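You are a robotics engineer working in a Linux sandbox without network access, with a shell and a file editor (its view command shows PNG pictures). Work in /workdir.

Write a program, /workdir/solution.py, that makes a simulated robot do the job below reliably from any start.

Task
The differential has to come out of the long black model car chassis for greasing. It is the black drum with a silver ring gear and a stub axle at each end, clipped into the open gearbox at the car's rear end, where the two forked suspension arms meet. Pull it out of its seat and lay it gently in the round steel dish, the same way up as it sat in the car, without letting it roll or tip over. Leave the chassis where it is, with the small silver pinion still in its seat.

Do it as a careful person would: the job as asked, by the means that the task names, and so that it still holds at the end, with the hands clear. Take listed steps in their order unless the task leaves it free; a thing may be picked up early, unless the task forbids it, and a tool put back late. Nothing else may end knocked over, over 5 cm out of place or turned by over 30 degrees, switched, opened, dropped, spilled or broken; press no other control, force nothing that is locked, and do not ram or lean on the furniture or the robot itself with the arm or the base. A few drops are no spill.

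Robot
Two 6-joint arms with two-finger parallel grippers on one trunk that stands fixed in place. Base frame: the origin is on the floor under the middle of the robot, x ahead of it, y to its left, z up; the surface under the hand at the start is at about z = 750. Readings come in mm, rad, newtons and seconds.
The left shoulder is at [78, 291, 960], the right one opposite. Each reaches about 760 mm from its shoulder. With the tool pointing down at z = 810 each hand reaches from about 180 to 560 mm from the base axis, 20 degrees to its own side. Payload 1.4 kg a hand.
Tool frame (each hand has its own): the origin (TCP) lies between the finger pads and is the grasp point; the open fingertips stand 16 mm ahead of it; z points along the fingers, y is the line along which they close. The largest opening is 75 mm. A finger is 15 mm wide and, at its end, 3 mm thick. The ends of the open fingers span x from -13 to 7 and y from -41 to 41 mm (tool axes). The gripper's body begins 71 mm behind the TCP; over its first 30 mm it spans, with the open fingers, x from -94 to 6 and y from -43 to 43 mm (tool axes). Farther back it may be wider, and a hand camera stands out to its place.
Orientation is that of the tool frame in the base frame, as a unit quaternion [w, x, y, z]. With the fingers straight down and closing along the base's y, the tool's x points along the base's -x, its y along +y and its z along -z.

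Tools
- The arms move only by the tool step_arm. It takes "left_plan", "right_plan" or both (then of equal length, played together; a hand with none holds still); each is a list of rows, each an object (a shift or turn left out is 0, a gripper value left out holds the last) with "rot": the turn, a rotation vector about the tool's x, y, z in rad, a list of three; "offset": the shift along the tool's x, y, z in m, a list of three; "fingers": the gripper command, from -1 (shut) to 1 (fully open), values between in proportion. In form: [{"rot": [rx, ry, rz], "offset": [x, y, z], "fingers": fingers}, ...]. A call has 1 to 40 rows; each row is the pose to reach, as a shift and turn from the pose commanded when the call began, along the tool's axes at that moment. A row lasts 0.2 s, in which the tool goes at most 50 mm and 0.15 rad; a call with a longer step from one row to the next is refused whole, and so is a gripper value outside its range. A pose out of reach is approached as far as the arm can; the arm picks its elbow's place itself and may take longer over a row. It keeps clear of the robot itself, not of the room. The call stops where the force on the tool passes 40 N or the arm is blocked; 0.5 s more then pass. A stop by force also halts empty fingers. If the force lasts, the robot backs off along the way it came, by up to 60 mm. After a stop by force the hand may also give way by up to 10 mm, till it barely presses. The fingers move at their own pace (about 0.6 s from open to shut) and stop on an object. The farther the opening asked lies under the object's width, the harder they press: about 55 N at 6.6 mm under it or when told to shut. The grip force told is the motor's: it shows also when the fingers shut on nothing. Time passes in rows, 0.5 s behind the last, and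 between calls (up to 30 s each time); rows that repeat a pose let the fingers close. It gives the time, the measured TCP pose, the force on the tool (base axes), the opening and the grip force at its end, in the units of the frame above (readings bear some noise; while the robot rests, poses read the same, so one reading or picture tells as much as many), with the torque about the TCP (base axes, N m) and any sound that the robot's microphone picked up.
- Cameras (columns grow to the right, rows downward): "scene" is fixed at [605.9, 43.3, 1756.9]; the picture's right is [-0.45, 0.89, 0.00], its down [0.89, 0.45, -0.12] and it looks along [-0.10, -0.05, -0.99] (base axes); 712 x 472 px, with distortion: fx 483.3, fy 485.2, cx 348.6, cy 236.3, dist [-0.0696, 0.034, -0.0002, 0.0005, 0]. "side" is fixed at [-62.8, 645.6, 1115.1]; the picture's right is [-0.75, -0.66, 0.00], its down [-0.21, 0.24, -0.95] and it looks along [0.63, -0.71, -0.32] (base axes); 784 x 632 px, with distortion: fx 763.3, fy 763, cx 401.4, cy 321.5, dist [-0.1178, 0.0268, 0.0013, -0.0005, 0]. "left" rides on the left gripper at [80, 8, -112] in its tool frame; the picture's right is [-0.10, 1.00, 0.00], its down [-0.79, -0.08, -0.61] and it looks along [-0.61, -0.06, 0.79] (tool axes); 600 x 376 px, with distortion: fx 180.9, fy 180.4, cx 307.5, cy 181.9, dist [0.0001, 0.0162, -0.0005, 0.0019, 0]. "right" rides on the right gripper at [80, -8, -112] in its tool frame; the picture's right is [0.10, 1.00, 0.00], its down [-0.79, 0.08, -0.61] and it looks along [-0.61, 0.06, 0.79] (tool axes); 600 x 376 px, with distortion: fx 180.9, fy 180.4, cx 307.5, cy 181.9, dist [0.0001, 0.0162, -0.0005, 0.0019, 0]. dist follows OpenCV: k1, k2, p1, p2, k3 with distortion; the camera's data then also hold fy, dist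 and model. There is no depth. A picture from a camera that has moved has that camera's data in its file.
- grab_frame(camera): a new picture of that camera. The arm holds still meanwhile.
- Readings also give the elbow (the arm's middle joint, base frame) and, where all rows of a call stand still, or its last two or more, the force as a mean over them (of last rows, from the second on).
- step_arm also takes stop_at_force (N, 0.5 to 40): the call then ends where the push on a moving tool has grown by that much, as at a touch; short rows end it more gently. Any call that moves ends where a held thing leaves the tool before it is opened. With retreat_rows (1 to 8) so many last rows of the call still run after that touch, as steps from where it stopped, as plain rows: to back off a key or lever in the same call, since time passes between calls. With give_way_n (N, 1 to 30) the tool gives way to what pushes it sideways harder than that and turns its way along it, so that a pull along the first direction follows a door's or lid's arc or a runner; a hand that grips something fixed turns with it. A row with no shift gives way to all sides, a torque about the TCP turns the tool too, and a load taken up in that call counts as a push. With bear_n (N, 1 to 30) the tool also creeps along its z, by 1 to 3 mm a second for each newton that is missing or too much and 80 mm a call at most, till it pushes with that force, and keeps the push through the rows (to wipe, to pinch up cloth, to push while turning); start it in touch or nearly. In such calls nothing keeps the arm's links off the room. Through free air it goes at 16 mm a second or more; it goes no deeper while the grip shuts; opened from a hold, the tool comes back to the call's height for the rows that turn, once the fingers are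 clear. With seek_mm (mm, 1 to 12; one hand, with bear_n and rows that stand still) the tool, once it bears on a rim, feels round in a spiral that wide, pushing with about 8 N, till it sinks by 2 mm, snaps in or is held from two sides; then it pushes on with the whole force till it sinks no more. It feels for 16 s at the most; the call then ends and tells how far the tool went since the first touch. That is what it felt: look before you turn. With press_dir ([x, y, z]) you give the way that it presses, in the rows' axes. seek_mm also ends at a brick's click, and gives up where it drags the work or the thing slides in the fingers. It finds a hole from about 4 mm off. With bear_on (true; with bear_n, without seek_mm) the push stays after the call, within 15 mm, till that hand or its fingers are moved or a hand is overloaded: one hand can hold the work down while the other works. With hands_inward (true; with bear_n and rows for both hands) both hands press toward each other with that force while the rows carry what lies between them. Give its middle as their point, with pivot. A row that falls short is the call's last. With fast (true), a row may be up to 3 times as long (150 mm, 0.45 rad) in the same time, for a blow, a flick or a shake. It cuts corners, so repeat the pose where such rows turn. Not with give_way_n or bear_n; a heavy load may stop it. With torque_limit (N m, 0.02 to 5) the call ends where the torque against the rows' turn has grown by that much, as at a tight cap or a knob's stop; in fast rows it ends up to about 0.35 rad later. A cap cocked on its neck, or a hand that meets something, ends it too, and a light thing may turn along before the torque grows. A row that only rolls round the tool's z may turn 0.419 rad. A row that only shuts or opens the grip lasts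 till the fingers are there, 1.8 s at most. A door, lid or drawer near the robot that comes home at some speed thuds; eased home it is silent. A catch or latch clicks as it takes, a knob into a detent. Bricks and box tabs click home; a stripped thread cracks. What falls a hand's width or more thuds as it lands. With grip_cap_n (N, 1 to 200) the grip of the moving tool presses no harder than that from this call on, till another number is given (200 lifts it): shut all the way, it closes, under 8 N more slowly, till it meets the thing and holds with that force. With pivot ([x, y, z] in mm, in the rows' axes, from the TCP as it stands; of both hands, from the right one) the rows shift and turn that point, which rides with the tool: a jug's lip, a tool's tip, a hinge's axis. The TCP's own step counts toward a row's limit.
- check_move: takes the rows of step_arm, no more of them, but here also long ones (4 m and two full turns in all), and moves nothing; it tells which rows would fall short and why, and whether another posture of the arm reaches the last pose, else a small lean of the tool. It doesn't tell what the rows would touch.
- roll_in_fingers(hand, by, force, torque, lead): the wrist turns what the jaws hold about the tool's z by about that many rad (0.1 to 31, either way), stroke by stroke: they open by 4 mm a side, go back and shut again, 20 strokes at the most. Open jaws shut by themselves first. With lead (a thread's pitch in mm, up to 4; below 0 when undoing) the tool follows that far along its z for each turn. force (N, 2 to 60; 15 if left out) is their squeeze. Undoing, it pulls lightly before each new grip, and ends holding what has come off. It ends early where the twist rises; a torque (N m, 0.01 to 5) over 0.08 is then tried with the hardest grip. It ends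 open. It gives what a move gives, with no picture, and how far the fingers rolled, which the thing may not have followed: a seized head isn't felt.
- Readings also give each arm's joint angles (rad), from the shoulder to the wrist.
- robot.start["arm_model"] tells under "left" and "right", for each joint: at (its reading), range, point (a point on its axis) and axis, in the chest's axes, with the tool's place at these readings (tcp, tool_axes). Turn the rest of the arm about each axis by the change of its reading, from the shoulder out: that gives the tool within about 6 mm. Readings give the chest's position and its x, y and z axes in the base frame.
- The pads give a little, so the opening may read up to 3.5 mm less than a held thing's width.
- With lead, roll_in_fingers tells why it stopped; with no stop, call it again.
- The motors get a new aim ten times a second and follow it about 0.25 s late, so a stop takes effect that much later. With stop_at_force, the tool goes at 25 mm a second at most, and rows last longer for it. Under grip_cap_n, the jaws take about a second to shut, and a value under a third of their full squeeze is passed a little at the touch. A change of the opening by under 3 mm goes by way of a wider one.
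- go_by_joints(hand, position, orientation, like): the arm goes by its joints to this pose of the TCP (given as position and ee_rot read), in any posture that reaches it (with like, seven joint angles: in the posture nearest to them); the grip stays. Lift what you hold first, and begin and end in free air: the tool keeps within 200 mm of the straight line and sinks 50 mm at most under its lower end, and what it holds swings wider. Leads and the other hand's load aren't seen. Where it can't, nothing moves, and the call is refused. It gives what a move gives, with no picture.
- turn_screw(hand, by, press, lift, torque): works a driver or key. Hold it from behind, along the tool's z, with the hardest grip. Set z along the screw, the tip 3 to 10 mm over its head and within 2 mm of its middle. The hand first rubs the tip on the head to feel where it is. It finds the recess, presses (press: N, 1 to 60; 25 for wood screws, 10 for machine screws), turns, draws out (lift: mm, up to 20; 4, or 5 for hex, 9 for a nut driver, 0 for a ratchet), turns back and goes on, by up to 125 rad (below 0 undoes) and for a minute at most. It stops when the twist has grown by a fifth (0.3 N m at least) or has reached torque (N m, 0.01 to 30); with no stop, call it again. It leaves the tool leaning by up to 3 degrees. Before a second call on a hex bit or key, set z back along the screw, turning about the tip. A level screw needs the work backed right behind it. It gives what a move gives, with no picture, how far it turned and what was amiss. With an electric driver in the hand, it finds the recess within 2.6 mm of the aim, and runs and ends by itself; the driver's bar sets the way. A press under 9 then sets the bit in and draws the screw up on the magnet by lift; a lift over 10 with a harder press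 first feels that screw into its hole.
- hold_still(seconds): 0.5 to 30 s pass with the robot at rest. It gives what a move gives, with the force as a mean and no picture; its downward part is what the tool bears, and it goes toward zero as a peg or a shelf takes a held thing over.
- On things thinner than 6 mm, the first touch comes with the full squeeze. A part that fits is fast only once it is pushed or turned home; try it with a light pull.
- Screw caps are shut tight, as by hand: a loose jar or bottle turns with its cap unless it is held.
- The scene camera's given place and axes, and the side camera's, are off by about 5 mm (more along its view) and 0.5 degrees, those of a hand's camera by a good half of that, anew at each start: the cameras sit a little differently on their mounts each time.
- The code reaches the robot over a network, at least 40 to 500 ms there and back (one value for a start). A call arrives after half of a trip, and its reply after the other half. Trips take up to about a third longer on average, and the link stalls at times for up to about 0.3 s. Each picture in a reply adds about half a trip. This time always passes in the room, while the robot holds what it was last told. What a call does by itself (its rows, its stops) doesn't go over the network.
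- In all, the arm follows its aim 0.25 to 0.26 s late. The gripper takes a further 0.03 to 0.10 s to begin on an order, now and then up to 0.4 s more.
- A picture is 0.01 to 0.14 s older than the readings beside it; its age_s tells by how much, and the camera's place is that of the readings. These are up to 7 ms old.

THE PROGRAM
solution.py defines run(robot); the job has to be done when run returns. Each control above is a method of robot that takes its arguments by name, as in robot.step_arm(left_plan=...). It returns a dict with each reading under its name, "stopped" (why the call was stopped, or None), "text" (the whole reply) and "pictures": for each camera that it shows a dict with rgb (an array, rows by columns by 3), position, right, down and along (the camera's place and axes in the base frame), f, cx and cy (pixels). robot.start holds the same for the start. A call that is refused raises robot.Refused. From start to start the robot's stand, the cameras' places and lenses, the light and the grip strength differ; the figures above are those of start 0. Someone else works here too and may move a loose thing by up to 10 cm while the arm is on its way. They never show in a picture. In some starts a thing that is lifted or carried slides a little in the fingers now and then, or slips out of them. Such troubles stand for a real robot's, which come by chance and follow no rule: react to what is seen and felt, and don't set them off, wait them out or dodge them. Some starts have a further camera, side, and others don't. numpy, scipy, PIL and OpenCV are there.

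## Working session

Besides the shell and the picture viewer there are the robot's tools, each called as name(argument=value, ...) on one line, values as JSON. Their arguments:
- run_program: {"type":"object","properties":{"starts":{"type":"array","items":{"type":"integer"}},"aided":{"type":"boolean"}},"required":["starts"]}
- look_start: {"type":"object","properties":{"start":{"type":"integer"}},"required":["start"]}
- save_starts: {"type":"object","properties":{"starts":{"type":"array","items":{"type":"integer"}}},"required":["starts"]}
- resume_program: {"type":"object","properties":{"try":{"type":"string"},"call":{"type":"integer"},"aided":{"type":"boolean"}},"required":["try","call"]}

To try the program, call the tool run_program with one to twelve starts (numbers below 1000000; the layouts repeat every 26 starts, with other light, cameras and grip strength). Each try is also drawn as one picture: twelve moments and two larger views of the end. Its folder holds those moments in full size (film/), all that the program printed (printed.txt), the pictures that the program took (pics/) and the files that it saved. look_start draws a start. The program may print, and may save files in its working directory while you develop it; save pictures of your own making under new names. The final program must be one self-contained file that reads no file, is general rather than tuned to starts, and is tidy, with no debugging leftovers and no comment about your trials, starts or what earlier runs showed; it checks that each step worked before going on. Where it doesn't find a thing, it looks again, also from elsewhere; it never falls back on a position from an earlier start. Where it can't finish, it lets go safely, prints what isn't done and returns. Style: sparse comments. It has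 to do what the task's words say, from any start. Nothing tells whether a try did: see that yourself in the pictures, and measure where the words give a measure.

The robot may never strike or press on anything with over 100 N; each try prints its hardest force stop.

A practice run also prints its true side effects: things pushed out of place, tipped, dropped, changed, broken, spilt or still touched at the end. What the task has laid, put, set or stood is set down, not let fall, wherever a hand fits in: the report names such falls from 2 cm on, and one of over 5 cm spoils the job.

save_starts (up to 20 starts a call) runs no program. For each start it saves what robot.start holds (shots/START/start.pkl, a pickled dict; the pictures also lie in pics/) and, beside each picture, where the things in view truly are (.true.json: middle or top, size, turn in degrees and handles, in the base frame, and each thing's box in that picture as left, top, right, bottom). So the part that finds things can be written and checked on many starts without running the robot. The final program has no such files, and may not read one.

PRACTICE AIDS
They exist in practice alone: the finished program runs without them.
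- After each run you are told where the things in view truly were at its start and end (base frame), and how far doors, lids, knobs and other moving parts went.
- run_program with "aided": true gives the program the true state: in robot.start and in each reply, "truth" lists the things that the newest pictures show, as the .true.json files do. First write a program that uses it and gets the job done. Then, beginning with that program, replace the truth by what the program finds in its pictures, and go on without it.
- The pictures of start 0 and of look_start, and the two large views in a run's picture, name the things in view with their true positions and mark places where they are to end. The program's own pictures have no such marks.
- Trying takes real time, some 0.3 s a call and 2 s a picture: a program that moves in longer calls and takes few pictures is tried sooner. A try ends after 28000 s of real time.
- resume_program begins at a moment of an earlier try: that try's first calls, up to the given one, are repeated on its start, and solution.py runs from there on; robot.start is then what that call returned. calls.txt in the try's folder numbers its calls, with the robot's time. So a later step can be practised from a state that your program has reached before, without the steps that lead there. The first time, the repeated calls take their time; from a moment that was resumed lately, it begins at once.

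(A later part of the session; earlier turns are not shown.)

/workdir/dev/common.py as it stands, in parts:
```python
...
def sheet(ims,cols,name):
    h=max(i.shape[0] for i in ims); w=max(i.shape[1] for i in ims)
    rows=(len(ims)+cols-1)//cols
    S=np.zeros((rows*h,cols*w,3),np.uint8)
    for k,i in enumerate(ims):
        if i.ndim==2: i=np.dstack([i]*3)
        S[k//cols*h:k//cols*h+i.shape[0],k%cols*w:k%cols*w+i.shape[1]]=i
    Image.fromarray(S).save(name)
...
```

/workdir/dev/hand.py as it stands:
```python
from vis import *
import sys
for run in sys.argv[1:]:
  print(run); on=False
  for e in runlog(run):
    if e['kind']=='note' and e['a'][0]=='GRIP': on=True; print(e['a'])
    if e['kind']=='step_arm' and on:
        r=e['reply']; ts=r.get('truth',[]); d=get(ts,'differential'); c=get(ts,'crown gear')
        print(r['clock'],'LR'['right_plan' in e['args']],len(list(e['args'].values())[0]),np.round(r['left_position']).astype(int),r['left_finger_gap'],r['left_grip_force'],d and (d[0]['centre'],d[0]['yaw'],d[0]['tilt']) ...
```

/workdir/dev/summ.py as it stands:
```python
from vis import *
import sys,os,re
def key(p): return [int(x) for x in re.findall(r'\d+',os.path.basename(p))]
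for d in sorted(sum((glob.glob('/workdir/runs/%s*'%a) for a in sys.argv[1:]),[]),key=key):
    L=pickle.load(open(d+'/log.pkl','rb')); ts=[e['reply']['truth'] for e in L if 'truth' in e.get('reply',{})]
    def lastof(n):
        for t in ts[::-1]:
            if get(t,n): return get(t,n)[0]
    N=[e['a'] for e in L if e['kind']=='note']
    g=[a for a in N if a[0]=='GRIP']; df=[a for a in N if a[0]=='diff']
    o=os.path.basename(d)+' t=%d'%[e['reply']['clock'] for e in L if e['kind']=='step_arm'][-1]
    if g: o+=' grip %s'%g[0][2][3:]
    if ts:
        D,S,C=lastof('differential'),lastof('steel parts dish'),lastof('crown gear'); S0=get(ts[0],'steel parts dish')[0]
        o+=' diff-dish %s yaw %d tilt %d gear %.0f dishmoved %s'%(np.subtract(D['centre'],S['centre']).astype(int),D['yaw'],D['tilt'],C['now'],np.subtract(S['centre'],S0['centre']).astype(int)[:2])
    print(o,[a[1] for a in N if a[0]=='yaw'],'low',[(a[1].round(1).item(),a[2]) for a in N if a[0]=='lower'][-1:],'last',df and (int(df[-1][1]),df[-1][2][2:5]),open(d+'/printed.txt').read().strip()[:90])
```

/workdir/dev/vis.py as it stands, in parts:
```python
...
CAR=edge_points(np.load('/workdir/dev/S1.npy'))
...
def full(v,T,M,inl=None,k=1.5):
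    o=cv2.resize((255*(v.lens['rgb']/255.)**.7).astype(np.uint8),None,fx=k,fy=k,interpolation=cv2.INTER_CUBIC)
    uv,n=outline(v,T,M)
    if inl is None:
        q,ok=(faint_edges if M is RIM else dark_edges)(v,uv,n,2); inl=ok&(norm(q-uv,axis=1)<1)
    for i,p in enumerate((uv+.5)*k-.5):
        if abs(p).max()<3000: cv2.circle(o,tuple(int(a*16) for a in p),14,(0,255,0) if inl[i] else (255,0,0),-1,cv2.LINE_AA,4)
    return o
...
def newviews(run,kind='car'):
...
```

run_program(starts=[5,6,7,8,9,10,11,12], aided=true)

```text
start 5: the program ran to its end; ended at 91 s after 68 calls; force stops 0; side effects: none; picture: runs/015_start5/film.png
truly, at the start (base frame, mm): model car chassis middle [642.0, 20.0, 766.0], turned -90.0 degrees; steel parts dish middle [330.0, 200.0, 760.0], turned -90.0 degrees; steel washer middle [348.0, 222.0, 755.0], turned -90.0 degrees; steel washer middle [327.0, 226.0, 755.0], turned -50.0 degrees; right suspension arm middle [452.0, -28.0, 779.0], turned to -0.0 degrees (shut 0.0, open 22.0); left suspension arm middle [453.0, 67.0, 777.0], turned to -0.0 degrees (shut 0.0, open 22.0); differential middle [456.0, 22.0, 782.0], turned -90.0 degrees; crown gear middle [456.0, 25.0, 782.0], turned to -0.0 degrees (shut 0.0, open 360.0); pinion shaft middle [481.0, 21.0, 782.0], turned to -0.0 degrees (shut 0.0, open 360.0); pinion in its bearings middle [482.0, 21.0, 782.0], turned -90.0 degrees; small screwdriver middle [535.0, 364.0, 758.0], turned 7.0 degrees; 2 mm black hex key middle [600.0, 125.0, 751.0], turned -102.0 degrees; 3 mm silver hex key middle [512.0, 409.0, 751.0], turned -10.0 degrees; white cap middle [610.0, 311.0, 758.0], turned 39.0 degrees; thread lock tube middle [629.0, 288.0, 756.0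], turned 39.0 degrees; drive shaft middle [528.0, -340.0, 753.0], turned -94.0 degrees
truly, at the end (base frame, mm): model car chassis middle [642.0, 20.0, 766.0], turned -90.0 degrees; steel parts dish middle [330.0, 200.0, 760.0], turned -90.0 degrees; steel washer middle [327.0, 226.0, 755.0], turned -50.0 degrees; crown gear middle [334.0, 202.0, 769.0], turned to 4.4 degrees (shut 0.0, open 360.0); steel washer middle [348.0, 222.0, 755.0], turned -90.0 degrees; differential middle [334.0, 199.0, 768.0], turned -90.0 degrees; small screwdriver middle [535.0, 364.0, 758.0], turned 7.0 degrees; 3 mm silver hex key middle [512.0, 409.0, 751.0], turned -10.0 degrees; right suspension arm middle [452.0, -29.0, 779.0], turned to -0.0 degrees (shut 0.0, open 22.0); hub carrier middle [468.0, -414.0, 766.0], turned -70.0 degrees; drive shaft middle [528.0, -340.0, 753.0], turned -94.0 degrees; pinion shaft middle [481.0, 20.0, 782.0], turned to 0.3 degrees (shut 0.0, open 360.0); pinion in its bearings middle [482.0, 20.0, 782.0], turned -90.0 degrees; left suspension arm middle [453.0, 67.0, 777.0], turned to -0.0 degrees (shut 0.0, open 22.0); drive shaft middle [550.0, -340.0, 753.0], turned -84.0 degrees; parts scale tare button middle [479.0, 595.0, 769.0], slid to -0.0 (shut 0.0, open 2.0)
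truly, parts that move: right suspension arm turns from 0 (shut) to 22 (open) degrees: -0 at the start, -0 to -0 on the way, -0 at the end; left suspension arm turns from 0 (shut) to 22 (open) degrees: -0 at the start, -0 to -0 on the way, -0 at the end; crown gear turns from 0 (shut) to 360 (open) degrees: -0 at the start, -0 to 4.4 on the way, 4.4 at the end; pinion shaft turns from 0 (shut) to 360 (open) degrees: -0 at the start, -0 to 0.3 on the way, 0.3 at the end; parts scale tare button slides from 0 (shut) to 2 (open) mm: -0 at the start, -0 to -0 on the way, -0 at the end

start 6: the program ran to its end; ended at 80 s after 68 calls; force stops 0; side effects: none; picture: runs/015_start6/film.png
truly, at the start (base frame, mm): model car chassis middle [642.0, 70.0, 766.0], turned -90.0 degrees; steel parts dish middle [330.0, 250.0, 760.0], turned -90.0 degrees; steel washer middle [327.0, 276.0, 755.0], turned -50.0 degrees; steel washer middle [348.0, 272.0, 755.0], turned -90.0 degrees; left suspension arm middle [453.0, 117.0, 777.0], turned to -0.0 degrees (shut 0.0, open 22.0); right suspension arm middle [452.0, 22.0, 779.0], turned to -0.0 degrees (shut 0.0, open 22.0); crown gear middle [456.0, 75.0, 782.0], turned to -0.0 degrees (shut 0.0, open 360.0); differential middle [456.0, 72.0, 782.0], turned -90.0 degrees; pinion shaft middle [481.0, 71.0, 782.0], turned to -0.0 degrees (shut 0.0, open 360.0); pinion in its bearings middle [482.0, 71.0, 782.0], turned -90.0 degrees; small screwdriver middle [535.0, 414.0, 758.0], turned 7.0 degrees; 2 mm black hex key middle [600.0, 175.0, 751.0], turned -102.0 degrees; drive shaft middle [528.0, -290.0, 753.0], turned -94.0 degrees; 3 mm silver hex key middle [512.0, 459.0, 751.0], turned -10.0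 degrees; hub carrier middle [468.0, -364.0, 766.0], turned -70.0 degrees; drive shaft middle [550.0, -290.0, 753.0], turned -84.0 degrees
truly, at the end (base frame, mm): model car chassis middle [642.0, 70.0, 766.0], turned -90.0 degrees; steel parts dish middle [331.0, 250.0, 760.0], turned -91.0 degrees; steel washer middle [328.0, 276.0, 755.0], turned -51.0 degrees; crown gear middle [335.0, 255.0, 769.0], turned to 1.8 degrees (shut 0.0, open 360.0); differential middle [335.0, 252.0, 768.0], turned -90.0 degrees; steel washer middle [349.0, 272.0, 755.0], turned -91.0 degrees; small screwdriver middle [535.0, 414.0, 758.0], turned 7.0 degrees; 3 mm silver hex key middle [512.0, 459.0, 751.0], turned -10.0 degrees; left suspension arm middle [453.0, 117.0, 777.0], turned to -0.0 degrees (shut 0.0, open 22.0); hub carrier middle [468.0, -364.0, 766.0], turned -70.0 degrees; drive shaft middle [528.0, -290.0, 753.0], turned -94.0 degrees; right suspension arm middle [451.0, 22.0, 779.0], turned to -0.0 degrees (shut 0.0, open 22.0); hub carrier middle [467.0, -411.0, 766.0], turned -120.0 degrees; drive shaft middle [550.0, -290.0, 753.0], turned -84.0 degrees; pinion shaft middle [481.0, 71.0, 782.0], turned to -0.0 degrees (shut 0.0, open 360.0); pinion in its bearings middle [482.0, 71.0, 782.0], turned -90.0 degrees
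truly, parts that move: left suspension arm turns from 0 (shut) to 22 (open) degrees: -0 at the start, -0 to -0 on the way, -0 at the end; right suspension arm turns from 0 (shut) to 22 (open) degrees: -0 at the start, -0 to -0 on the way, -0 at the end; crown gear turns from 0 (shut) to 360 (open) degrees: -0 at the start, -0 to 4.3 on the way, 1.8 at the end; pinion shaft turns from 0 (shut) to 360 (open) degrees: -0 at the start, -0.1 to -0 on the way, -0 at the end

start 7: the program ran to its end; ended at 100 s after 68 calls; force stops 0; side effects: none; picture: runs/015_start7/film.png
truly, at the start (base frame, mm): model car chassis middle [592.0, 20.0, 766.0], turned -90.0 degrees; steel parts dish middle [280.0, 200.0, 760.0], turned -90.0 degrees; left suspension arm middle [403.0, 67.0, 777.0], turned to -0.0 degrees (shut 0.0, open 22.0); crown gear middle [406.0, 25.0, 782.0], turned to -0.0 degrees (shut 0.0, open 360.0); differential middle [406.0, 22.0, 782.0], turned -90.0 degrees; steel washer middle [298.0, 222.0, 755.0], turned -90.0 degrees; steel washer middle [277.0, 226.0, 755.0], turned -50.0 degrees; pinion shaft middle [431.0, 21.0, 782.0], turned to -0.0 degrees (shut 0.0, open 360.0); pinion in its bearings middle [432.0, 21.0, 782.0], turned -90.0 degrees; right suspension arm middle [402.0, -29.0, 779.0], turned to -0.0 degrees (shut 0.0, open 22.0); 2 mm black hex key middle [550.0, 125.0, 751.0], turned -102.0 degrees; small screwdriver middle [486.0, 364.0, 758.0], turned 7.0 degrees; drive shaft middle [478.0, -340.0, 753.0], turned -94.0 degrees; drive shaft middle [500.0, -340.0, 753.0], turned -84.0 degrees; white cap middle [560.0, 311.0, 758.0], turned 39.0 degrees; thread lock tube middle [579.0, 288.0, 756.0],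 turned 39.0 degrees
truly, at the end (base frame, mm): model car chassis middle [599.0, 28.0, 766.0], turned -89.0 degrees; steel parts dish middle [281.0, 200.0, 760.0], turned -90.0 degrees; steel washer middle [278.0, 226.0, 755.0], turned -50.0 degrees; steel washer middle [299.0, 222.0, 755.0], turned -90.0 degrees; crown gear middle [288.0, 198.0, 769.0], turned to -29.3 degrees (shut 0.0, open 360.0); differential middle [286.0, 196.0, 768.0], turned -149.0 degrees; small screwdriver middle [486.0, 364.0, 758.0], turned 7.0 degrees; 3 mm silver hex key middle [462.0, 409.0, 751.0], turned -10.0 degrees; right suspension arm middle [409.0, -22.0, 779.0], turned to -0.0 degrees (shut 0.0, open 22.0); drive shaft middle [478.0, -340.0, 753.0], turned -94.0 degrees; hub carrier middle [418.0, -414.0, 766.0], turned -70.0 degrees; drive shaft middle [500.0, -340.0, 753.0], turned -84.0 degrees; white cap middle [560.0, 311.0, 758.0], turned 39.0 degrees; left suspension arm middle [409.0, 73.0, 777.0], turned to -0.0 degrees (shut 0.0, open 22.0); pinion shaft middle [438.0, 27.0, 782.0], turned to 4.3 degrees (shut 0.0, open 360.0); pinion in its bearings middle [439.0, 27.0, 782.0], turned -89.0 degrees
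truly, parts that move: left suspension arm turns from 0 (shut) to 22 (open) degrees: -0 at the start, -0 to -0 on the way, -0 at the end; crown gear turns from 0 (shut) to 360 (open) degrees: -0 at the start, -29.3 to 3.4 on the way, -29.3 at the end; pinion shaft turns from 0 (shut) to 360 (open) degrees: -0 at the start, -0.1 to 5.6 on the way, 4.3 at the end; right suspension arm turns from 0 (shut) to 22 (open) degrees: -0 at the start, -0 to -0 on the way, -0 at the end; parts scale tare button slides from 0 (shut) to 2 (open) mm: -0 at the start, -0 to -0 on the way, -0 at the end

start 8: the program ran to its end; ended at 84 s after 67 calls; force stops 0; side effects: none; picture: runs/015_start8/film.png
truly, at the start (base frame, mm): model car chassis middle [642.0, 20.0, 766.0], turned -90.0 degrees; steel parts dish middle [330.0, 200.0, 760.0], turned -90.0 degrees; steel washer middle [348.0, 222.0, 755.0], turned -90.0 degrees; steel washer middle [327.0, 226.0, 755.0], turned -50.0 degrees; left suspension arm middle [453.0, 67.0, 777.0], turned to -0.0 degrees (shut 0.0, open 22.0); right suspension arm middle [452.0, -28.0, 779.0], turned to -0.0 degrees (shut 0.0, open 22.0); crown gear middle [456.0, 25.0, 782.0], turned to -0.0 degrees (shut 0.0, open 360.0); differential middle [456.0, 22.0, 782.0], turned -90.0 degrees; pinion shaft middle [481.0, 21.0, 782.0], turned to -0.0 degrees (shut 0.0, open 360.0); pinion in its bearings middle [482.0, 21.0, 782.0], turned -90.0 degrees; small screwdriver middle [535.0, 364.0, 758.0], turned 7.0 degrees; 2 mm black hex key middle [600.0, 125.0, 751.0], turned -102.0 degrees; 3 mm silver hex key middle [512.0, 409.0, 751.0], turned -10.0 degrees; white cap middle [610.0, 311.0, 758.0], turned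 39.0 degrees; thread lock tube middle [629.0, 288.0, 756.0], turned 39.0 degrees; drive shaft middle [528.0, -340.0, 753.0], turned -94.0 degrees
truly, at the end (base frame, mm): model car chassis middle [642.0, 19.0, 766.0], turned -90.0 degrees; steel parts dish middle [330.0, 201.0, 760.0], turned -90.0 degrees; steel washer middle [327.0, 227.0, 755.0], turned -50.0 degrees; crown gear middle [331.0, 204.0, 769.0], turned to 4.3 degrees (shut 0.0, open 360.0); steel washer middle [348.0, 223.0, 755.0], turned -90.0 degrees; differential middle [331.0, 202.0, 768.0], turned -89.0 degrees; small screwdriver middle [535.0, 364.0, 758.0], turned 7.0 degrees; 3 mm silver hex key middle [512.0, 409.0, 751.0], turned -10.0 degrees; right suspension arm middle [452.0, -30.0, 779.0], turned to -0.0 degrees (shut 0.0, open 22.0); hub carrier middle [468.0, -414.0, 766.0], turned -70.0 degrees; drive shaft middle [528.0, -340.0, 753.0], turned -94.0 degrees; pinion shaft middle [481.0, 20.0, 782.0], turned to -0.6 degrees (shut 0.0, open 360.0); pinion in its bearings middle [482.0, 20.0, 782.0], turned -90.0 degrees; left suspension arm middle [453.0, 66.0, 777.0], turned to -0.0 degrees (shut 0.0, open 22.0); drive shaft middle [550.0, -340.0, 753.0], turned -84.0 degrees; white cap middle [610.0, 311.0, 758.0], turned 39.0 degrees
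truly, parts that move: left suspension arm turns from 0 (shut) to 22 (open) degrees: -0 at the start, -0 to -0 on the way, -0 at the end; right suspension arm turns from 0 (shut) to 22 (open) degrees: -0 at the start, -0 to -0 on the way, -0 at the end; crown gear turns from 0 (shut) to 360 (open) degrees: -0 at the start, -0.2 to 4.3 on the way, 4.3 at the end; pinion shaft turns from 0 (shut) to 360 (open) degrees: -0 at the start, -0.6 to -0 on the way, -0.6 at the end; parts scale tare button slides from 0 (shut) to 2 (open) mm: -0 at the start, -0 to -0 on the way, -0 at the end

start 9: the program ran to its end; ended at 62 s after 53 calls; force stops 0; side effects: crown gear is still touched; picture: runs/015_start9/film.png
truly, at the start (base frame, mm): model car chassis middle [642.0, 70.0, 766.0], turned -90.0 degrees; steel parts dish middle [330.0, 250.0, 760.0], turned -90.0 degrees; steel washer middle [348.0, 272.0, 755.0], turned -90.0 degrees; steel washer middle [327.0, 276.0, 755.0], turned -50.0 degrees; left suspension arm middle [453.0, 117.0, 777.0], turned to -0.0 degrees (shut 0.0, open 22.0); crown gear middle [456.0, 75.0, 782.0], turned to -0.0 degrees (shut 0.0, open 360.0); differential middle [456.0, 72.0, 782.0], turned -90.0 degrees; right suspension arm middle [452.0, 21.0, 779.0], turned to -0.0 degrees (shut 0.0, open 22.0); pinion shaft middle [481.0, 71.0, 782.0], turned to -0.0 degrees (shut 0.0, open 360.0); pinion in its bearings middle [482.0, 71.0, 782.0], turned -90.0 degrees; small screwdriver middle [536.0, 414.0, 758.0], turned 7.0 degrees; 2 mm black hex key middle [600.0, 175.0, 751.0], turned -102.0 degrees; 3 mm silver hex key middle [512.0, 459.0, 751.0], turned -10.0 degrees; white cap middle [610.0,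 361.0, 758.0], turned 39.0 degrees; thread lock tube middle [629.0, 338.0, 756.0], turned 39.0 degrees; cocktail stick middle [673.0, 342.0, 751.0], turned -18.0 degrees
truly, at the end (base frame, mm): model car chassis middle [642.0, 70.0, 766.0], turned -90.0 degrees; steel parts dish middle [330.0, 250.0, 760.0], turned -90.0 degrees; differential middle [320.0, 247.0, 791.0], turned -90.0 degrees; crown gear middle [320.0, 250.0, 791.0], turned to -3.0 degrees (shut 0.0, open 360.0); steel washer middle [327.0, 276.0, 755.0], turned -50.0 degrees; steel washer middle [348.0, 272.0, 755.0], turned -90.0 degrees; left suspension arm middle [452.0, 117.0, 777.0], turned to -0.0 degrees (shut 0.0, open 22.0); pinion shaft middle [481.0, 70.0, 782.0], turned to -0.1 degrees (shut 0.0, open 360.0); pinion in its bearings middle [482.0, 70.0, 782.0], turned -90.0 degrees; small screwdriver middle [536.0, 414.0, 758.0], turned 7.0 degrees; right suspension arm middle [451.0, 21.0, 779.0], turned to -0.0 degrees (shut 0.0, open 22.0); 3 mm silver hex key middle [512.0, 459.0, 751.0], turned -10.0 degrees; hub carrier middle [468.0, -364.0, 766.0], turned -70.0 degrees; 2 mm black hex key middle [600.0, 175.0, 751.0], turned -102.0 degrees; drive shaft middle [528.0, -290.0, 753.0], turned -94.0 degrees; hub carrier middle [467.0, -412.0, 766.0], turned -120.0 degrees
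truly, parts that move: left suspension arm turns from 0 (shut) to 22 (open) degrees: -0 at the start, -0 to -0 on the way, -0 at the end; crown gear turns from 0 (shut) to 360 (open) degrees: -0 at the start, -3 to 5.3 on the way, -3 at the end; right suspension arm turns from 0 (shut) to 22 (open) degrees: -0 at the start, -0 to -0 on the way, -0 at the end; pinion shaft turns from 0 (shut) to 360 (open) degrees: -0 at the start, -0.2 to -0 on the way, -0.1 at the end
Not done: the left camera lost the dish

start 10: the program ran to its end; ended at 104 s after 75 calls; force stops 0; side effects: none; picture: runs/015_start10/film.png
truly, at the start (base frame, mm): model car chassis middle [592.0, 20.0, 766.0], turned -90.0 degrees; steel parts dish middle [280.0, 200.0, 760.0], turned -90.0 degrees; right suspension arm middle [402.0, -29.0, 779.0], turned to -0.0 degrees (shut 0.0, open 22.0); differential middle [406.0, 22.0, 782.0], turned -90.0 degrees; crown gear middle [406.0, 25.0, 782.0], turned to -0.0 degrees (shut 0.0, open 360.0); pinion shaft middle [431.0, 21.0, 782.0], turned to -0.0 degrees (shut 0.0, open 360.0); pinion in its bearings middle [432.0, 21.0, 782.0], turned -90.0 degrees; left suspension arm middle [403.0, 67.0, 777.0], turned to -0.0 degrees (shut 0.0, open 22.0); steel washer middle [277.0, 226.0, 755.0], turned -50.0 degrees; steel washer middle [298.0, 222.0, 755.0], turned -90.0 degrees; drive shaft middle [478.0, -340.0, 753.0], turned -94.0 degrees; drive shaft middle [500.0, -340.0, 753.0], turned -84.0 degrees; wheel nut middle [415.0, -415.0, 780.0], turned -70.0 degrees; 2 mm black hex key middle [550.0, 125.0, 751.0], turned -102.0 degrees; hub carrier middle [418.0, -414.0, 766.0], turned -70.0 degrees; model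 rear wing middle [590.0, -350.0, 781.0], turned -6.0 degrees
truly, at the end (base frame, mm): model car chassis middle [592.0, 20.0, 766.0], turned -90.0 degrees; steel parts dish middle [280.0, 200.0, 760.0], turned -90.0 degrees; steel washer middle [277.0, 226.0, 755.0], turned -50.0 degrees; steel washer middle [298.0, 222.0, 755.0], turned -90.0 degrees; crown gear middle [289.0, 198.0, 769.0], turned to 7.0 degrees (shut 0.0, open 360.0); differential middle [286.0, 196.0, 768.0], turned -150.0 degrees; small screwdriver middle [486.0, 364.0, 758.0], turned 7.0 degrees; 3 mm silver hex key middle [462.0, 409.0, 751.0], turned -10.0 degrees; right suspension arm middle [401.0, -29.0, 779.0], turned to -0.0 degrees (shut 0.0, open 22.0); wheel nut middle [415.0, -415.0, 780.0], turned -70.0 degrees; drive shaft middle [478.0, -340.0, 753.0], turned -94.0 degrees; pinion shaft middle [431.0, 21.0, 782.0], turned to 0.1 degrees (shut 0.0, open 360.0); pinion in its bearings middle [432.0, 21.0, 782.0], turned -90.0 degrees; hub carrier middle [418.0, -414.0, 766.0], turned -70.0 degrees; white cap middle [560.0, 311.0, 758.0], turned 39.0 degrees; left suspension arm middle [403.0, 67.0, 777.0], turned to -0.0 degrees (shut 0.0, open 22.0)
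truly, parts that move: right suspension arm turns from 0 (shut) to 22 (open) degrees: -0 at the start, -0 to -0 on the way, -0 at the end; crown gear turns from 0 (shut) to 360 (open) degrees: -0 at the start, -0.1 to 7 on the way, 7 at the end; pinion shaft turns from 0 (shut) to 360 (open) degrees: -0 at the start, -0 to 0.2 on the way, 0.1 at the end; left suspension arm turns from 0 (shut) to 22 (open) degrees: -0 at the start, -0 to -0 on the way, -0 at the end

start 11: the program ran to its end; ended at 96 s after 78 calls; force stops 0; side effects: none; picture: runs/015_start11/film.png
truly, at the start (base frame, mm): model car chassis middle [642.0, 20.0, 766.0], turned -90.0 degrees; steel parts dish middle [330.0, 200.0, 760.0], turned -90.0 degrees; steel washer middle [327.0, 226.0, 755.0], turned -50.0 degrees; steel washer middle [348.0, 222.0, 755.0], turned -90.0 degrees; left suspension arm middle [453.0, 67.0, 777.0], turned to -0.0 degrees (shut 0.0, open 22.0); right suspension arm middle [452.0, -29.0, 779.0], turned to -0.0 degrees (shut 0.0, open 22.0); crown gear middle [456.0, 25.0, 782.0], turned to -0.0 degrees (shut 0.0, open 360.0); differential middle [456.0, 22.0, 782.0], turned -90.0 degrees; pinion shaft middle [481.0, 21.0, 782.0], turned to -0.0 degrees (shut 0.0, open 360.0); pinion in its bearings middle [482.0, 21.0, 782.0], turned -90.0 degrees; 2 mm black hex key middle [600.0, 125.0, 751.0], turned -102.0 degrees; small screwdriver middle [536.0, 364.0, 758.0], turned 7.0 degrees; drive shaft middle [528.0, -340.0, 753.0], turned -94.0 degrees; wheel nut middle [465.0, -415.0, 780.0], turned -70.0 degrees; drive shaft middle [550.0, -340.0, 753.0], turned -84.0 degrees; 3 mm silver hex key middle [512.0, 409.0, 751.0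], turned -10.0 degrees
truly, at the end (base frame, mm): model car chassis middle [641.0, 21.0, 766.0], turned -90.0 degrees; steel parts dish middle [330.0, 200.0, 760.0], turned -90.0 degrees; steel washer middle [327.0, 226.0, 755.0], turned -50.0 degrees; crown gear middle [331.0, 202.0, 769.0], turned to 5.5 degrees (shut 0.0, open 360.0); steel washer middle [348.0, 222.0, 755.0], turned -90.0 degrees; differential middle [331.0, 199.0, 768.0], turned -89.0 degrees; small screwdriver middle [536.0, 364.0, 758.0], turned 7.0 degrees; 3 mm silver hex key middle [512.0, 409.0, 751.0], turned -10.0 degrees; right suspension arm middle [451.0, -28.0, 779.0], turned to -0.0 degrees (shut 0.0, open 22.0); wheel nut middle [465.0, -415.0, 780.0], turned -70.0 degrees; hub carrier middle [468.0, -414.0, 766.0], turned -70.0 degrees; left suspension arm middle [452.0, 68.0, 777.0], turned to -0.0 degrees (shut 0.0, open 22.0); pinion shaft middle [480.0, 22.0, 782.0], turned to -0.5 degrees (shut 0.0, open 360.0); pinion in its bearings middle [481.0, 22.0, 782.0], turned -90.0 degrees; drive shaft middle [528.0, -340.0, 753.0], turned -94.0 degrees; white cap middle [610.0, 311.0, 758.0], turned 39.0 degrees
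truly, parts that move: left suspension arm turns from 0 (shut) to 22 (open) degrees: -0 at the start, -0 to -0 on the way, -0 at the end; right suspension arm turns from 0 (shut) to 22 (open) degrees: -0 at the start, -0 to -0 on the way, -0 at the end; crown gear turns from 0 (shut) to 360 (open) degrees: -0 at the start, -0.5 to 5.5 on the way, 5.5 at the end; pinion shaft turns from 0 (shut) to 360 (open) degrees: -0 at the start, -2.2 to 0.5 on the way, -0.5 at the end; parts scale tare button slides from 0 (shut) to 2 (open) mm: -0 at the start, -0 to -0 on the way, -0 at the end

start 12: the program ran to its end; ended at 44 s after 35 calls; force stops 0; side effects: chassis is still touched; crown gear is still touched; picture: runs/015_start12/film.png
truly, at the start (base frame, mm): model car chassis middle [592.0, 20.0, 766.0], turned -90.0 degrees; steel parts dish middle [280.0, 200.0, 760.0], turned -90.0 degrees; right suspension arm middle [402.0, -29.0, 779.0], turned to -0.0 degrees (shut 0.0, open 22.0); differential middle [406.0, 22.0, 782.0], turned -90.0 degrees; crown gear middle [406.0, 25.0, 782.0], turned to -0.0 degrees (shut 0.0, open 360.0); pinion shaft middle [431.0, 21.0, 782.0], turned to -0.0 degrees (shut 0.0, open 360.0); pinion in its bearings middle [432.0, 21.0, 782.0], turned -90.0 degrees; left suspension arm middle [403.0, 67.0, 777.0], turned to -0.0 degrees (shut 0.0, open 22.0); steel washer middle [277.0, 226.0, 755.0], turned -50.0 degrees; steel washer middle [298.0, 222.0, 755.0], turned -90.0 degrees; drive shaft middle [478.0, -340.0, 753.0], turned -94.0 degrees; drive shaft middle [500.0, -340.0, 753.0], turned -84.0 degrees; wheel nut middle [415.0, -415.0, 780.0], turned -70.0 degrees; hub carrier middle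 [418.0, -414.0, 766.0], turned -70.0 degrees; model rear wing middle [590.0, -350.0, 781.0], turned -6.0 degrees; wheel nut middle [415.0, -460.0, 780.0], turned -120.0 degrees
truly, at the end (base frame, mm): model car chassis middle [607.0, 42.0, 771.0], turned -89.0 degrees; steel parts dish middle [280.0, 200.0, 760.0], turned -90.0 degrees; differential middle [421.0, 41.0, 784.0], turned -89.0 degrees; crown gear middle [421.0, 43.0, 784.0], turned to 1.5 degrees (shut 0.0, open 360.0); pinion shaft middle [446.0, 40.0, 784.0], turned to 4.5 degrees (shut 0.0, open 360.0); pinion in its bearings middle [447.0, 40.0, 784.0], turned -89.0 degrees; right suspension arm middle [417.0, -10.0, 778.0], turned to -0.0 degrees (shut 0.0, open 22.0); left suspension arm middle [417.0, 86.0, 782.0], turned to -0.0 degrees (shut 0.0, open 22.0); steel washer middle [298.0, 222.0, 755.0], turned -90.0 degrees; steel washer middle [277.0, 226.0, 755.0], turned -50.0 degrees; drive cup middle [654.0, 182.0, 756.0], turned 47.0 degrees; thread lock tube middle [579.0, 288.0, 756.0], turned 39.0 degrees; white cap middle [560.0, 311.0, 758.0], turned 39.0 degrees; small screwdriver middle [486.0, 364.0, 758.0], turned 7.0 degrees; cocktail stick middle [623.0, 292.0, 751.0], turned -18.0 degrees; 3 mm silver hex key middle [462.0, 409.0, 751.0], turned -10.0 degrees
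truly, parts that move: right suspension arm turns from 0 (shut) to 22 (open) degrees: -0 at the start, -0 to -0 on the way, -0 at the end; crown gear turns from 0 (shut) to 360 (open) degrees: -0 at the start, -0 to 1.5 on the way, 1.5 at the end; pinion shaft turns from 0 (shut) to 360 (open) degrees: -0 at the start, -0 to 4.5 on the way, 4.5 at the end; left suspension arm turns from 0 (shut) to 22 (open) degrees: -0 at the start, -0 to -0 on the way, -0 at the end; parts scale tare button slides from 0 (shut) to 2 (open) mm: -0 at the start, -0 to -0 on the way, -0 at the end
Not done: the right camera lost the chassis
```

```bash
cd /workdir/dev; python3 summ.py 015; for s in 12 7; do echo; grep -v "car left\|cal \|lower" ../runs/015_start$s/notes.txt | cut -c1-105 | head -14; done; echo; tail -7 ../runs/015_start9/notes.txt | cut -c1-110
```

```text
015_start5 t=90 grip [-1.8, 1.2, 0.6] diff-dish [ 4 -1  8] yaw -90 tilt 18 gear 4 dishmoved [0 0] [0] low [(1.5, 2)] last (62, [-1.1, -1.6, -0.1]) 
015_start6 t=80 grip [-0.4, 1.2, -1.5] diff-dish [4 2 8] yaw -90 tilt 17 gear 2 dishmoved [1 0] [0] low [(2.3, 6)] last (66, [-1.8, -1.0, -0.4]) 
015_start7 t=99 grip [-0.9, 1.3, -1.2] diff-dish [ 5 -4  8] yaw -149 tilt 34 gear -29 dishmoved [1 0] [-60] low [(2.2, 3)] last (44, [-0.4, -1.3, -2.0]) 
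015_start8 t=83 grip [-0.9, 1.0, -2.1] diff-dish [1 1 8] yaw -89 tilt 18 gear 4 dishmoved [0 1] [0] low [(1.7, 2)] last (30, [0.6, -0.3, -1.0]) 
015_start9 t=62 grip [1.1, 1.2, -0.9] diff-dish [-10  -3  31] yaw -90 tilt 9 gear -3 dishmoved [0 0] [0] low [] last (46, [0.1, -1.9, 1.3]) Not done: the left camera lost the dish
015_start10 t=103 grip [-0.2, 1.3, -1.2] diff-dish [ 6 -4  8] yaw -150 tilt 18 gear 7 dishmoved [0 0] [-60] low [(1.4, 2)] last (46, [-1.2, 0.6, 1.7]) 
015_start11 t=95 grip [0.9, 1.1, 0.1] diff-dish [ 1 -1  8] yaw -89 tilt 18 gear 6 dishmoved [0 0] [0] low [(1.3, 2)] last (64, [-1.7, 3.4, -1.8]) 
015_start12 t=43 grip [-0.7, 1.2, -1.1] diff-dish [ 141 -159   24] yaw -89 tilt 4 gear 1 dishmoved [0 0] [] low [] last [] Not done: the right camera lost the chassis

5.9 found 0.85 0.65 [0.0, 0.0, 0.0, 404.0, 24.0, 782.0] [272. 202. 770.] 
10.3 car right 81 265 [-50.2, -27.7, 89.4] [2.9, -0.2, 0.2, -4.6, 8.0, 16.1] 
36.8 GRIP 61.4 [0.4, 0.1, -0.2, -0.7, 1.2, -1.1] 
36.8 car right 91 105 [-109.2, -106.6, 95.6] [6.1, -4.9, -0.1, 31.9, 17.0, -28.7] 
41.0 car right 28 75 [-39.3, -29.1, 11.0] [0.3, 3.1, -1.5, -18.7, -1.0, 26.4] 
43.1 car right 50 101 [-54.4, -30.0, 33.9] [6.9, 3.5, 3.4, 12.3, 14.5, -21.2] 

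5.9 found 0.86 0.61 [0.0, 0.0, 0.0, 416.0, 20.0, 782.0] [292. 190. 770.] 
10.2 car right 52 236 [-33.1, -46.5, 77.3] [3.3, -4.8, 0.0, -15.3, 21.1, 35.2] 
29.1 GRIP 61.5 [0.0, 0.0, -0.2, -0.9, 1.3, -1.2] 
29.1 car right 80 112 [-144.3, -96.2, 57.1] [2.4, 3.7, 6.3, 43.6, 17.7, -17.8] 
33.2 car right 70 99 [-41.8, -36.1, 18.6] [-2.6, -0.0, -0.3, -29.0, 1.9, 0.1] 
35.2 !! ['heard: pop'] None 
35.2 car right 105 125 [-24.6, -15.3, 6.7] [1.6, -0.7, -2.4, -16.3, -4.8, 11.0] 
38.8 !! ['heard: snap'] None 
41.0 PRESS [0.3, -0.2, 2.0, -3.6, 13.3, -7.9] 
42.3 pull -0.1 
43.7 pull 0.1 
45.1 pull 0.2 
46.5 !! ['heard: pop'] None 
46.5 pull 2.8 

55.7 dish 0.41 0.5 [-0.6, 3.9, 49.9] [-1.8, -1.2, 0.0, 3.1, -3.7, -8.8] 
57.4 diff 44 [0.0, 0.0, 0.1, -1.6, 1.3, -0.7] 
57.4 dish 0.37 0.44 [-1.1, 3.6, 30.7] [-1.0, 1.1, -0.0, -3.0, 0.7, 3.9] 
59.4 diff 40 [-0.4, -0.0, 0.2, -1.1, 1.1, -1.3] 
59.4 dish 0.38 0.41 [14.3, 7.1, 7.0] [-2.1, 3.9, -0.0, -13.2, -5.2, 17.8] 
62.1 diff 46 [-0.4, 0.0, 0.1, -1.9, 1.3, -0.6] 
62.1 nodish 0.35 
```

```bash
cd /workdir/dev; python3 hand.py 015_start7 | cut -c1-125 | head -22;  python3 hand.py 015_start9 | cut -c1-125 | tail -6; cat > t.py <<'E'
from vis import *
ims=[]
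for run in ('015_start12','015_start7'):
    V=[x for x in newviews(run) if x[1]=='right']
    for r,cam,v,T in V[1:4]:
        o=full(v,T,CAR,k=2.1)[:450,300:940]; ims.append(o)
sheet(ims,3,'a.png')
E
python3 t.py
```

```text
015_start7
('GRIP', 61.5, [0.0, 0.0, -0.2, -0.9, 1.3, -1.2])
33.2 R 9 [409  31 793] 61.2 55.9 ([415.0, 29.0, 783.0], -89.0, 1) (1.7, [415.0, 29.0, 795.0]) [] 
35.2 R 3 [411  35 793] 61.2 55.6 ([417.0, 33.0, 783.0], -88.0, 2) (2.2, [417.0, 33.0, 795.0]) ['heard: pop'] 
38.8 R 10 [407  30 793] 61.2 55.9 ([414.0, 28.0, 782.0], -89.0, 1) (1.2, [413.0, 28.0, 794.0]) ['heard: snap'] 
41.0 R 7 [407  30 793] 61.5 55.7 ([413.0, 28.0, 782.0], -89.0, 1) (1.0, [413.0, 28.0, 794.0]) [] 
42.3 L 3 [407  30 793] 61.2 56.4 ([413.0, 28.0, 782.0], -89.0, 1) (1.0, [413.0, 28.0, 794.0]) [] 
43.7 L 3 [407  30 793] 61.2 55.4 ([413.0, 28.0, 782.0], -89.0, 1) (1.0, [413.0, 28.0, 794.0]) [] 
45.1 L 3 [407  30 793] 61.2 55.6 ([413.0, 28.0, 782.0], -89.0, 1) (1.0, [413.0, 28.0, 794.0]) [] 
46.5 L 3 [406  30 796] 61.2 55.7 ([412.0, 28.0, 785.0], -89.0, 3) (3.4, [412.0, 28.0, 797.0]) ['heard: pop'] 
47.9 L 3 [403  29 800] 61.2 56.2 ([409.0, 27.0, 789.0], -89.0, 30) (-29.3, [409.0, 26.0, 801.0]) [] 
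49.7 L 5 [395  25 810] 61.2 56.2 ([399.0, 22.0, 798.0], -90.0, 28) (-29.3, [399.0, 22.0, 810.0]) [] 
51.6 R 6 [395  25 810] 61.2 55.7 ([399.0, 22.0, 798.0], -90.0, 28) (-29.3, [399.0, 22.0, 810.0]) [] 
53.8 R 7 [395  25 810] 61.2 55.3 ([399.0, 22.0, 798.0], -90.0, 28) (-29.3, [400.0, 21.0, 810.0]) [] 
55.4 R 4 [395  24 810] 61.2 55.6 ([399.0, 21.0, 798.0], -90.0, 28) (-29.3, [400.0, 21.0, 810.0]) [] 
57.2 L 5 [402  22 827] 61.2 55.6 ([405.0, 17.0, 815.0], -91.0, 28) (-29.3, [405.0, 17.0, 827.0]) [] 
59.6 L 4 [413  31 829] 61.2 55.7 ([416.0, 26.0, 817.0], -89.0, 29) (-29.3, [416.0, 26.0, 829.0]) [] 
62.6 R 11 [413  31 829] 61.2 55.8 ([416.0, 26.0, 817.0], -89.0, 29) (-29.3, [416.0, 26.0, 829.0]) [] 
67.7 L 16 [290 206 822] 61.2 55.6 ([292.0, 202.0, 810.0], -149.0, 28) (-29.3, [292.0, 202.0, 822.0]) [] 
70.1 L 3 [276 204 807] 61.2 55.4 ([281.0, 201.0, 797.0], -150.0, 29) (-29.3, [280.0, 200.0, 809.0]) [] 
73.1 L 6 [278 202 794] 61.2 55.5 ([283.0, 198.0, 784.0], -149.0, 30) (-29.3, [282.0, 197.0, 796.0]) [] 
75.9 L 5 [278 203 781] 61.2 56.1 ([283.0, 200.0, 772.0], -149.0, 30) (-29.3, [282.0, 199.0, 784.0]) [] 
49.8 R 10 [452  66 834] 61.4 60.5 ([455.0, 72.0, 817.0], -90.0, 3) (-3.0, [455.0, 72.0, 829.0]) [] 
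53.8 L 16 [335 241 828] 61.4 59.7 ([338.0, 242.0, 812.0], -90.0, 3) (-3.0, [338.0, 242.0, 824.0]) [] 
55.7 L 3 [332 250 817] 61.4 60.2 ([335.0, 254.0, 801.0], -90.0, 8) (-3.0, [335.0, 253.0, 813.0]) [] 
57.4 L 2 [330 249 802] 61.4 60.3 ([334.0, 254.0, 786.0], -90.0, 9) (-3.0, [334.0, 252.0, 798.0]) [] 
59.4 L 4 [333 247 795] 61.4 59.9 ([336.0, 252.0, 779.0], -90.0, 9) (-3.0, [336.0, 250.0, 791.0]) [] 
62.1 L 7 [316 241 806] 61.4 60.0 ([320.0, 247.0, 791.0], -90.0, 9) (-3.0, [320.0, 245.0, 803.0]) [] 
```

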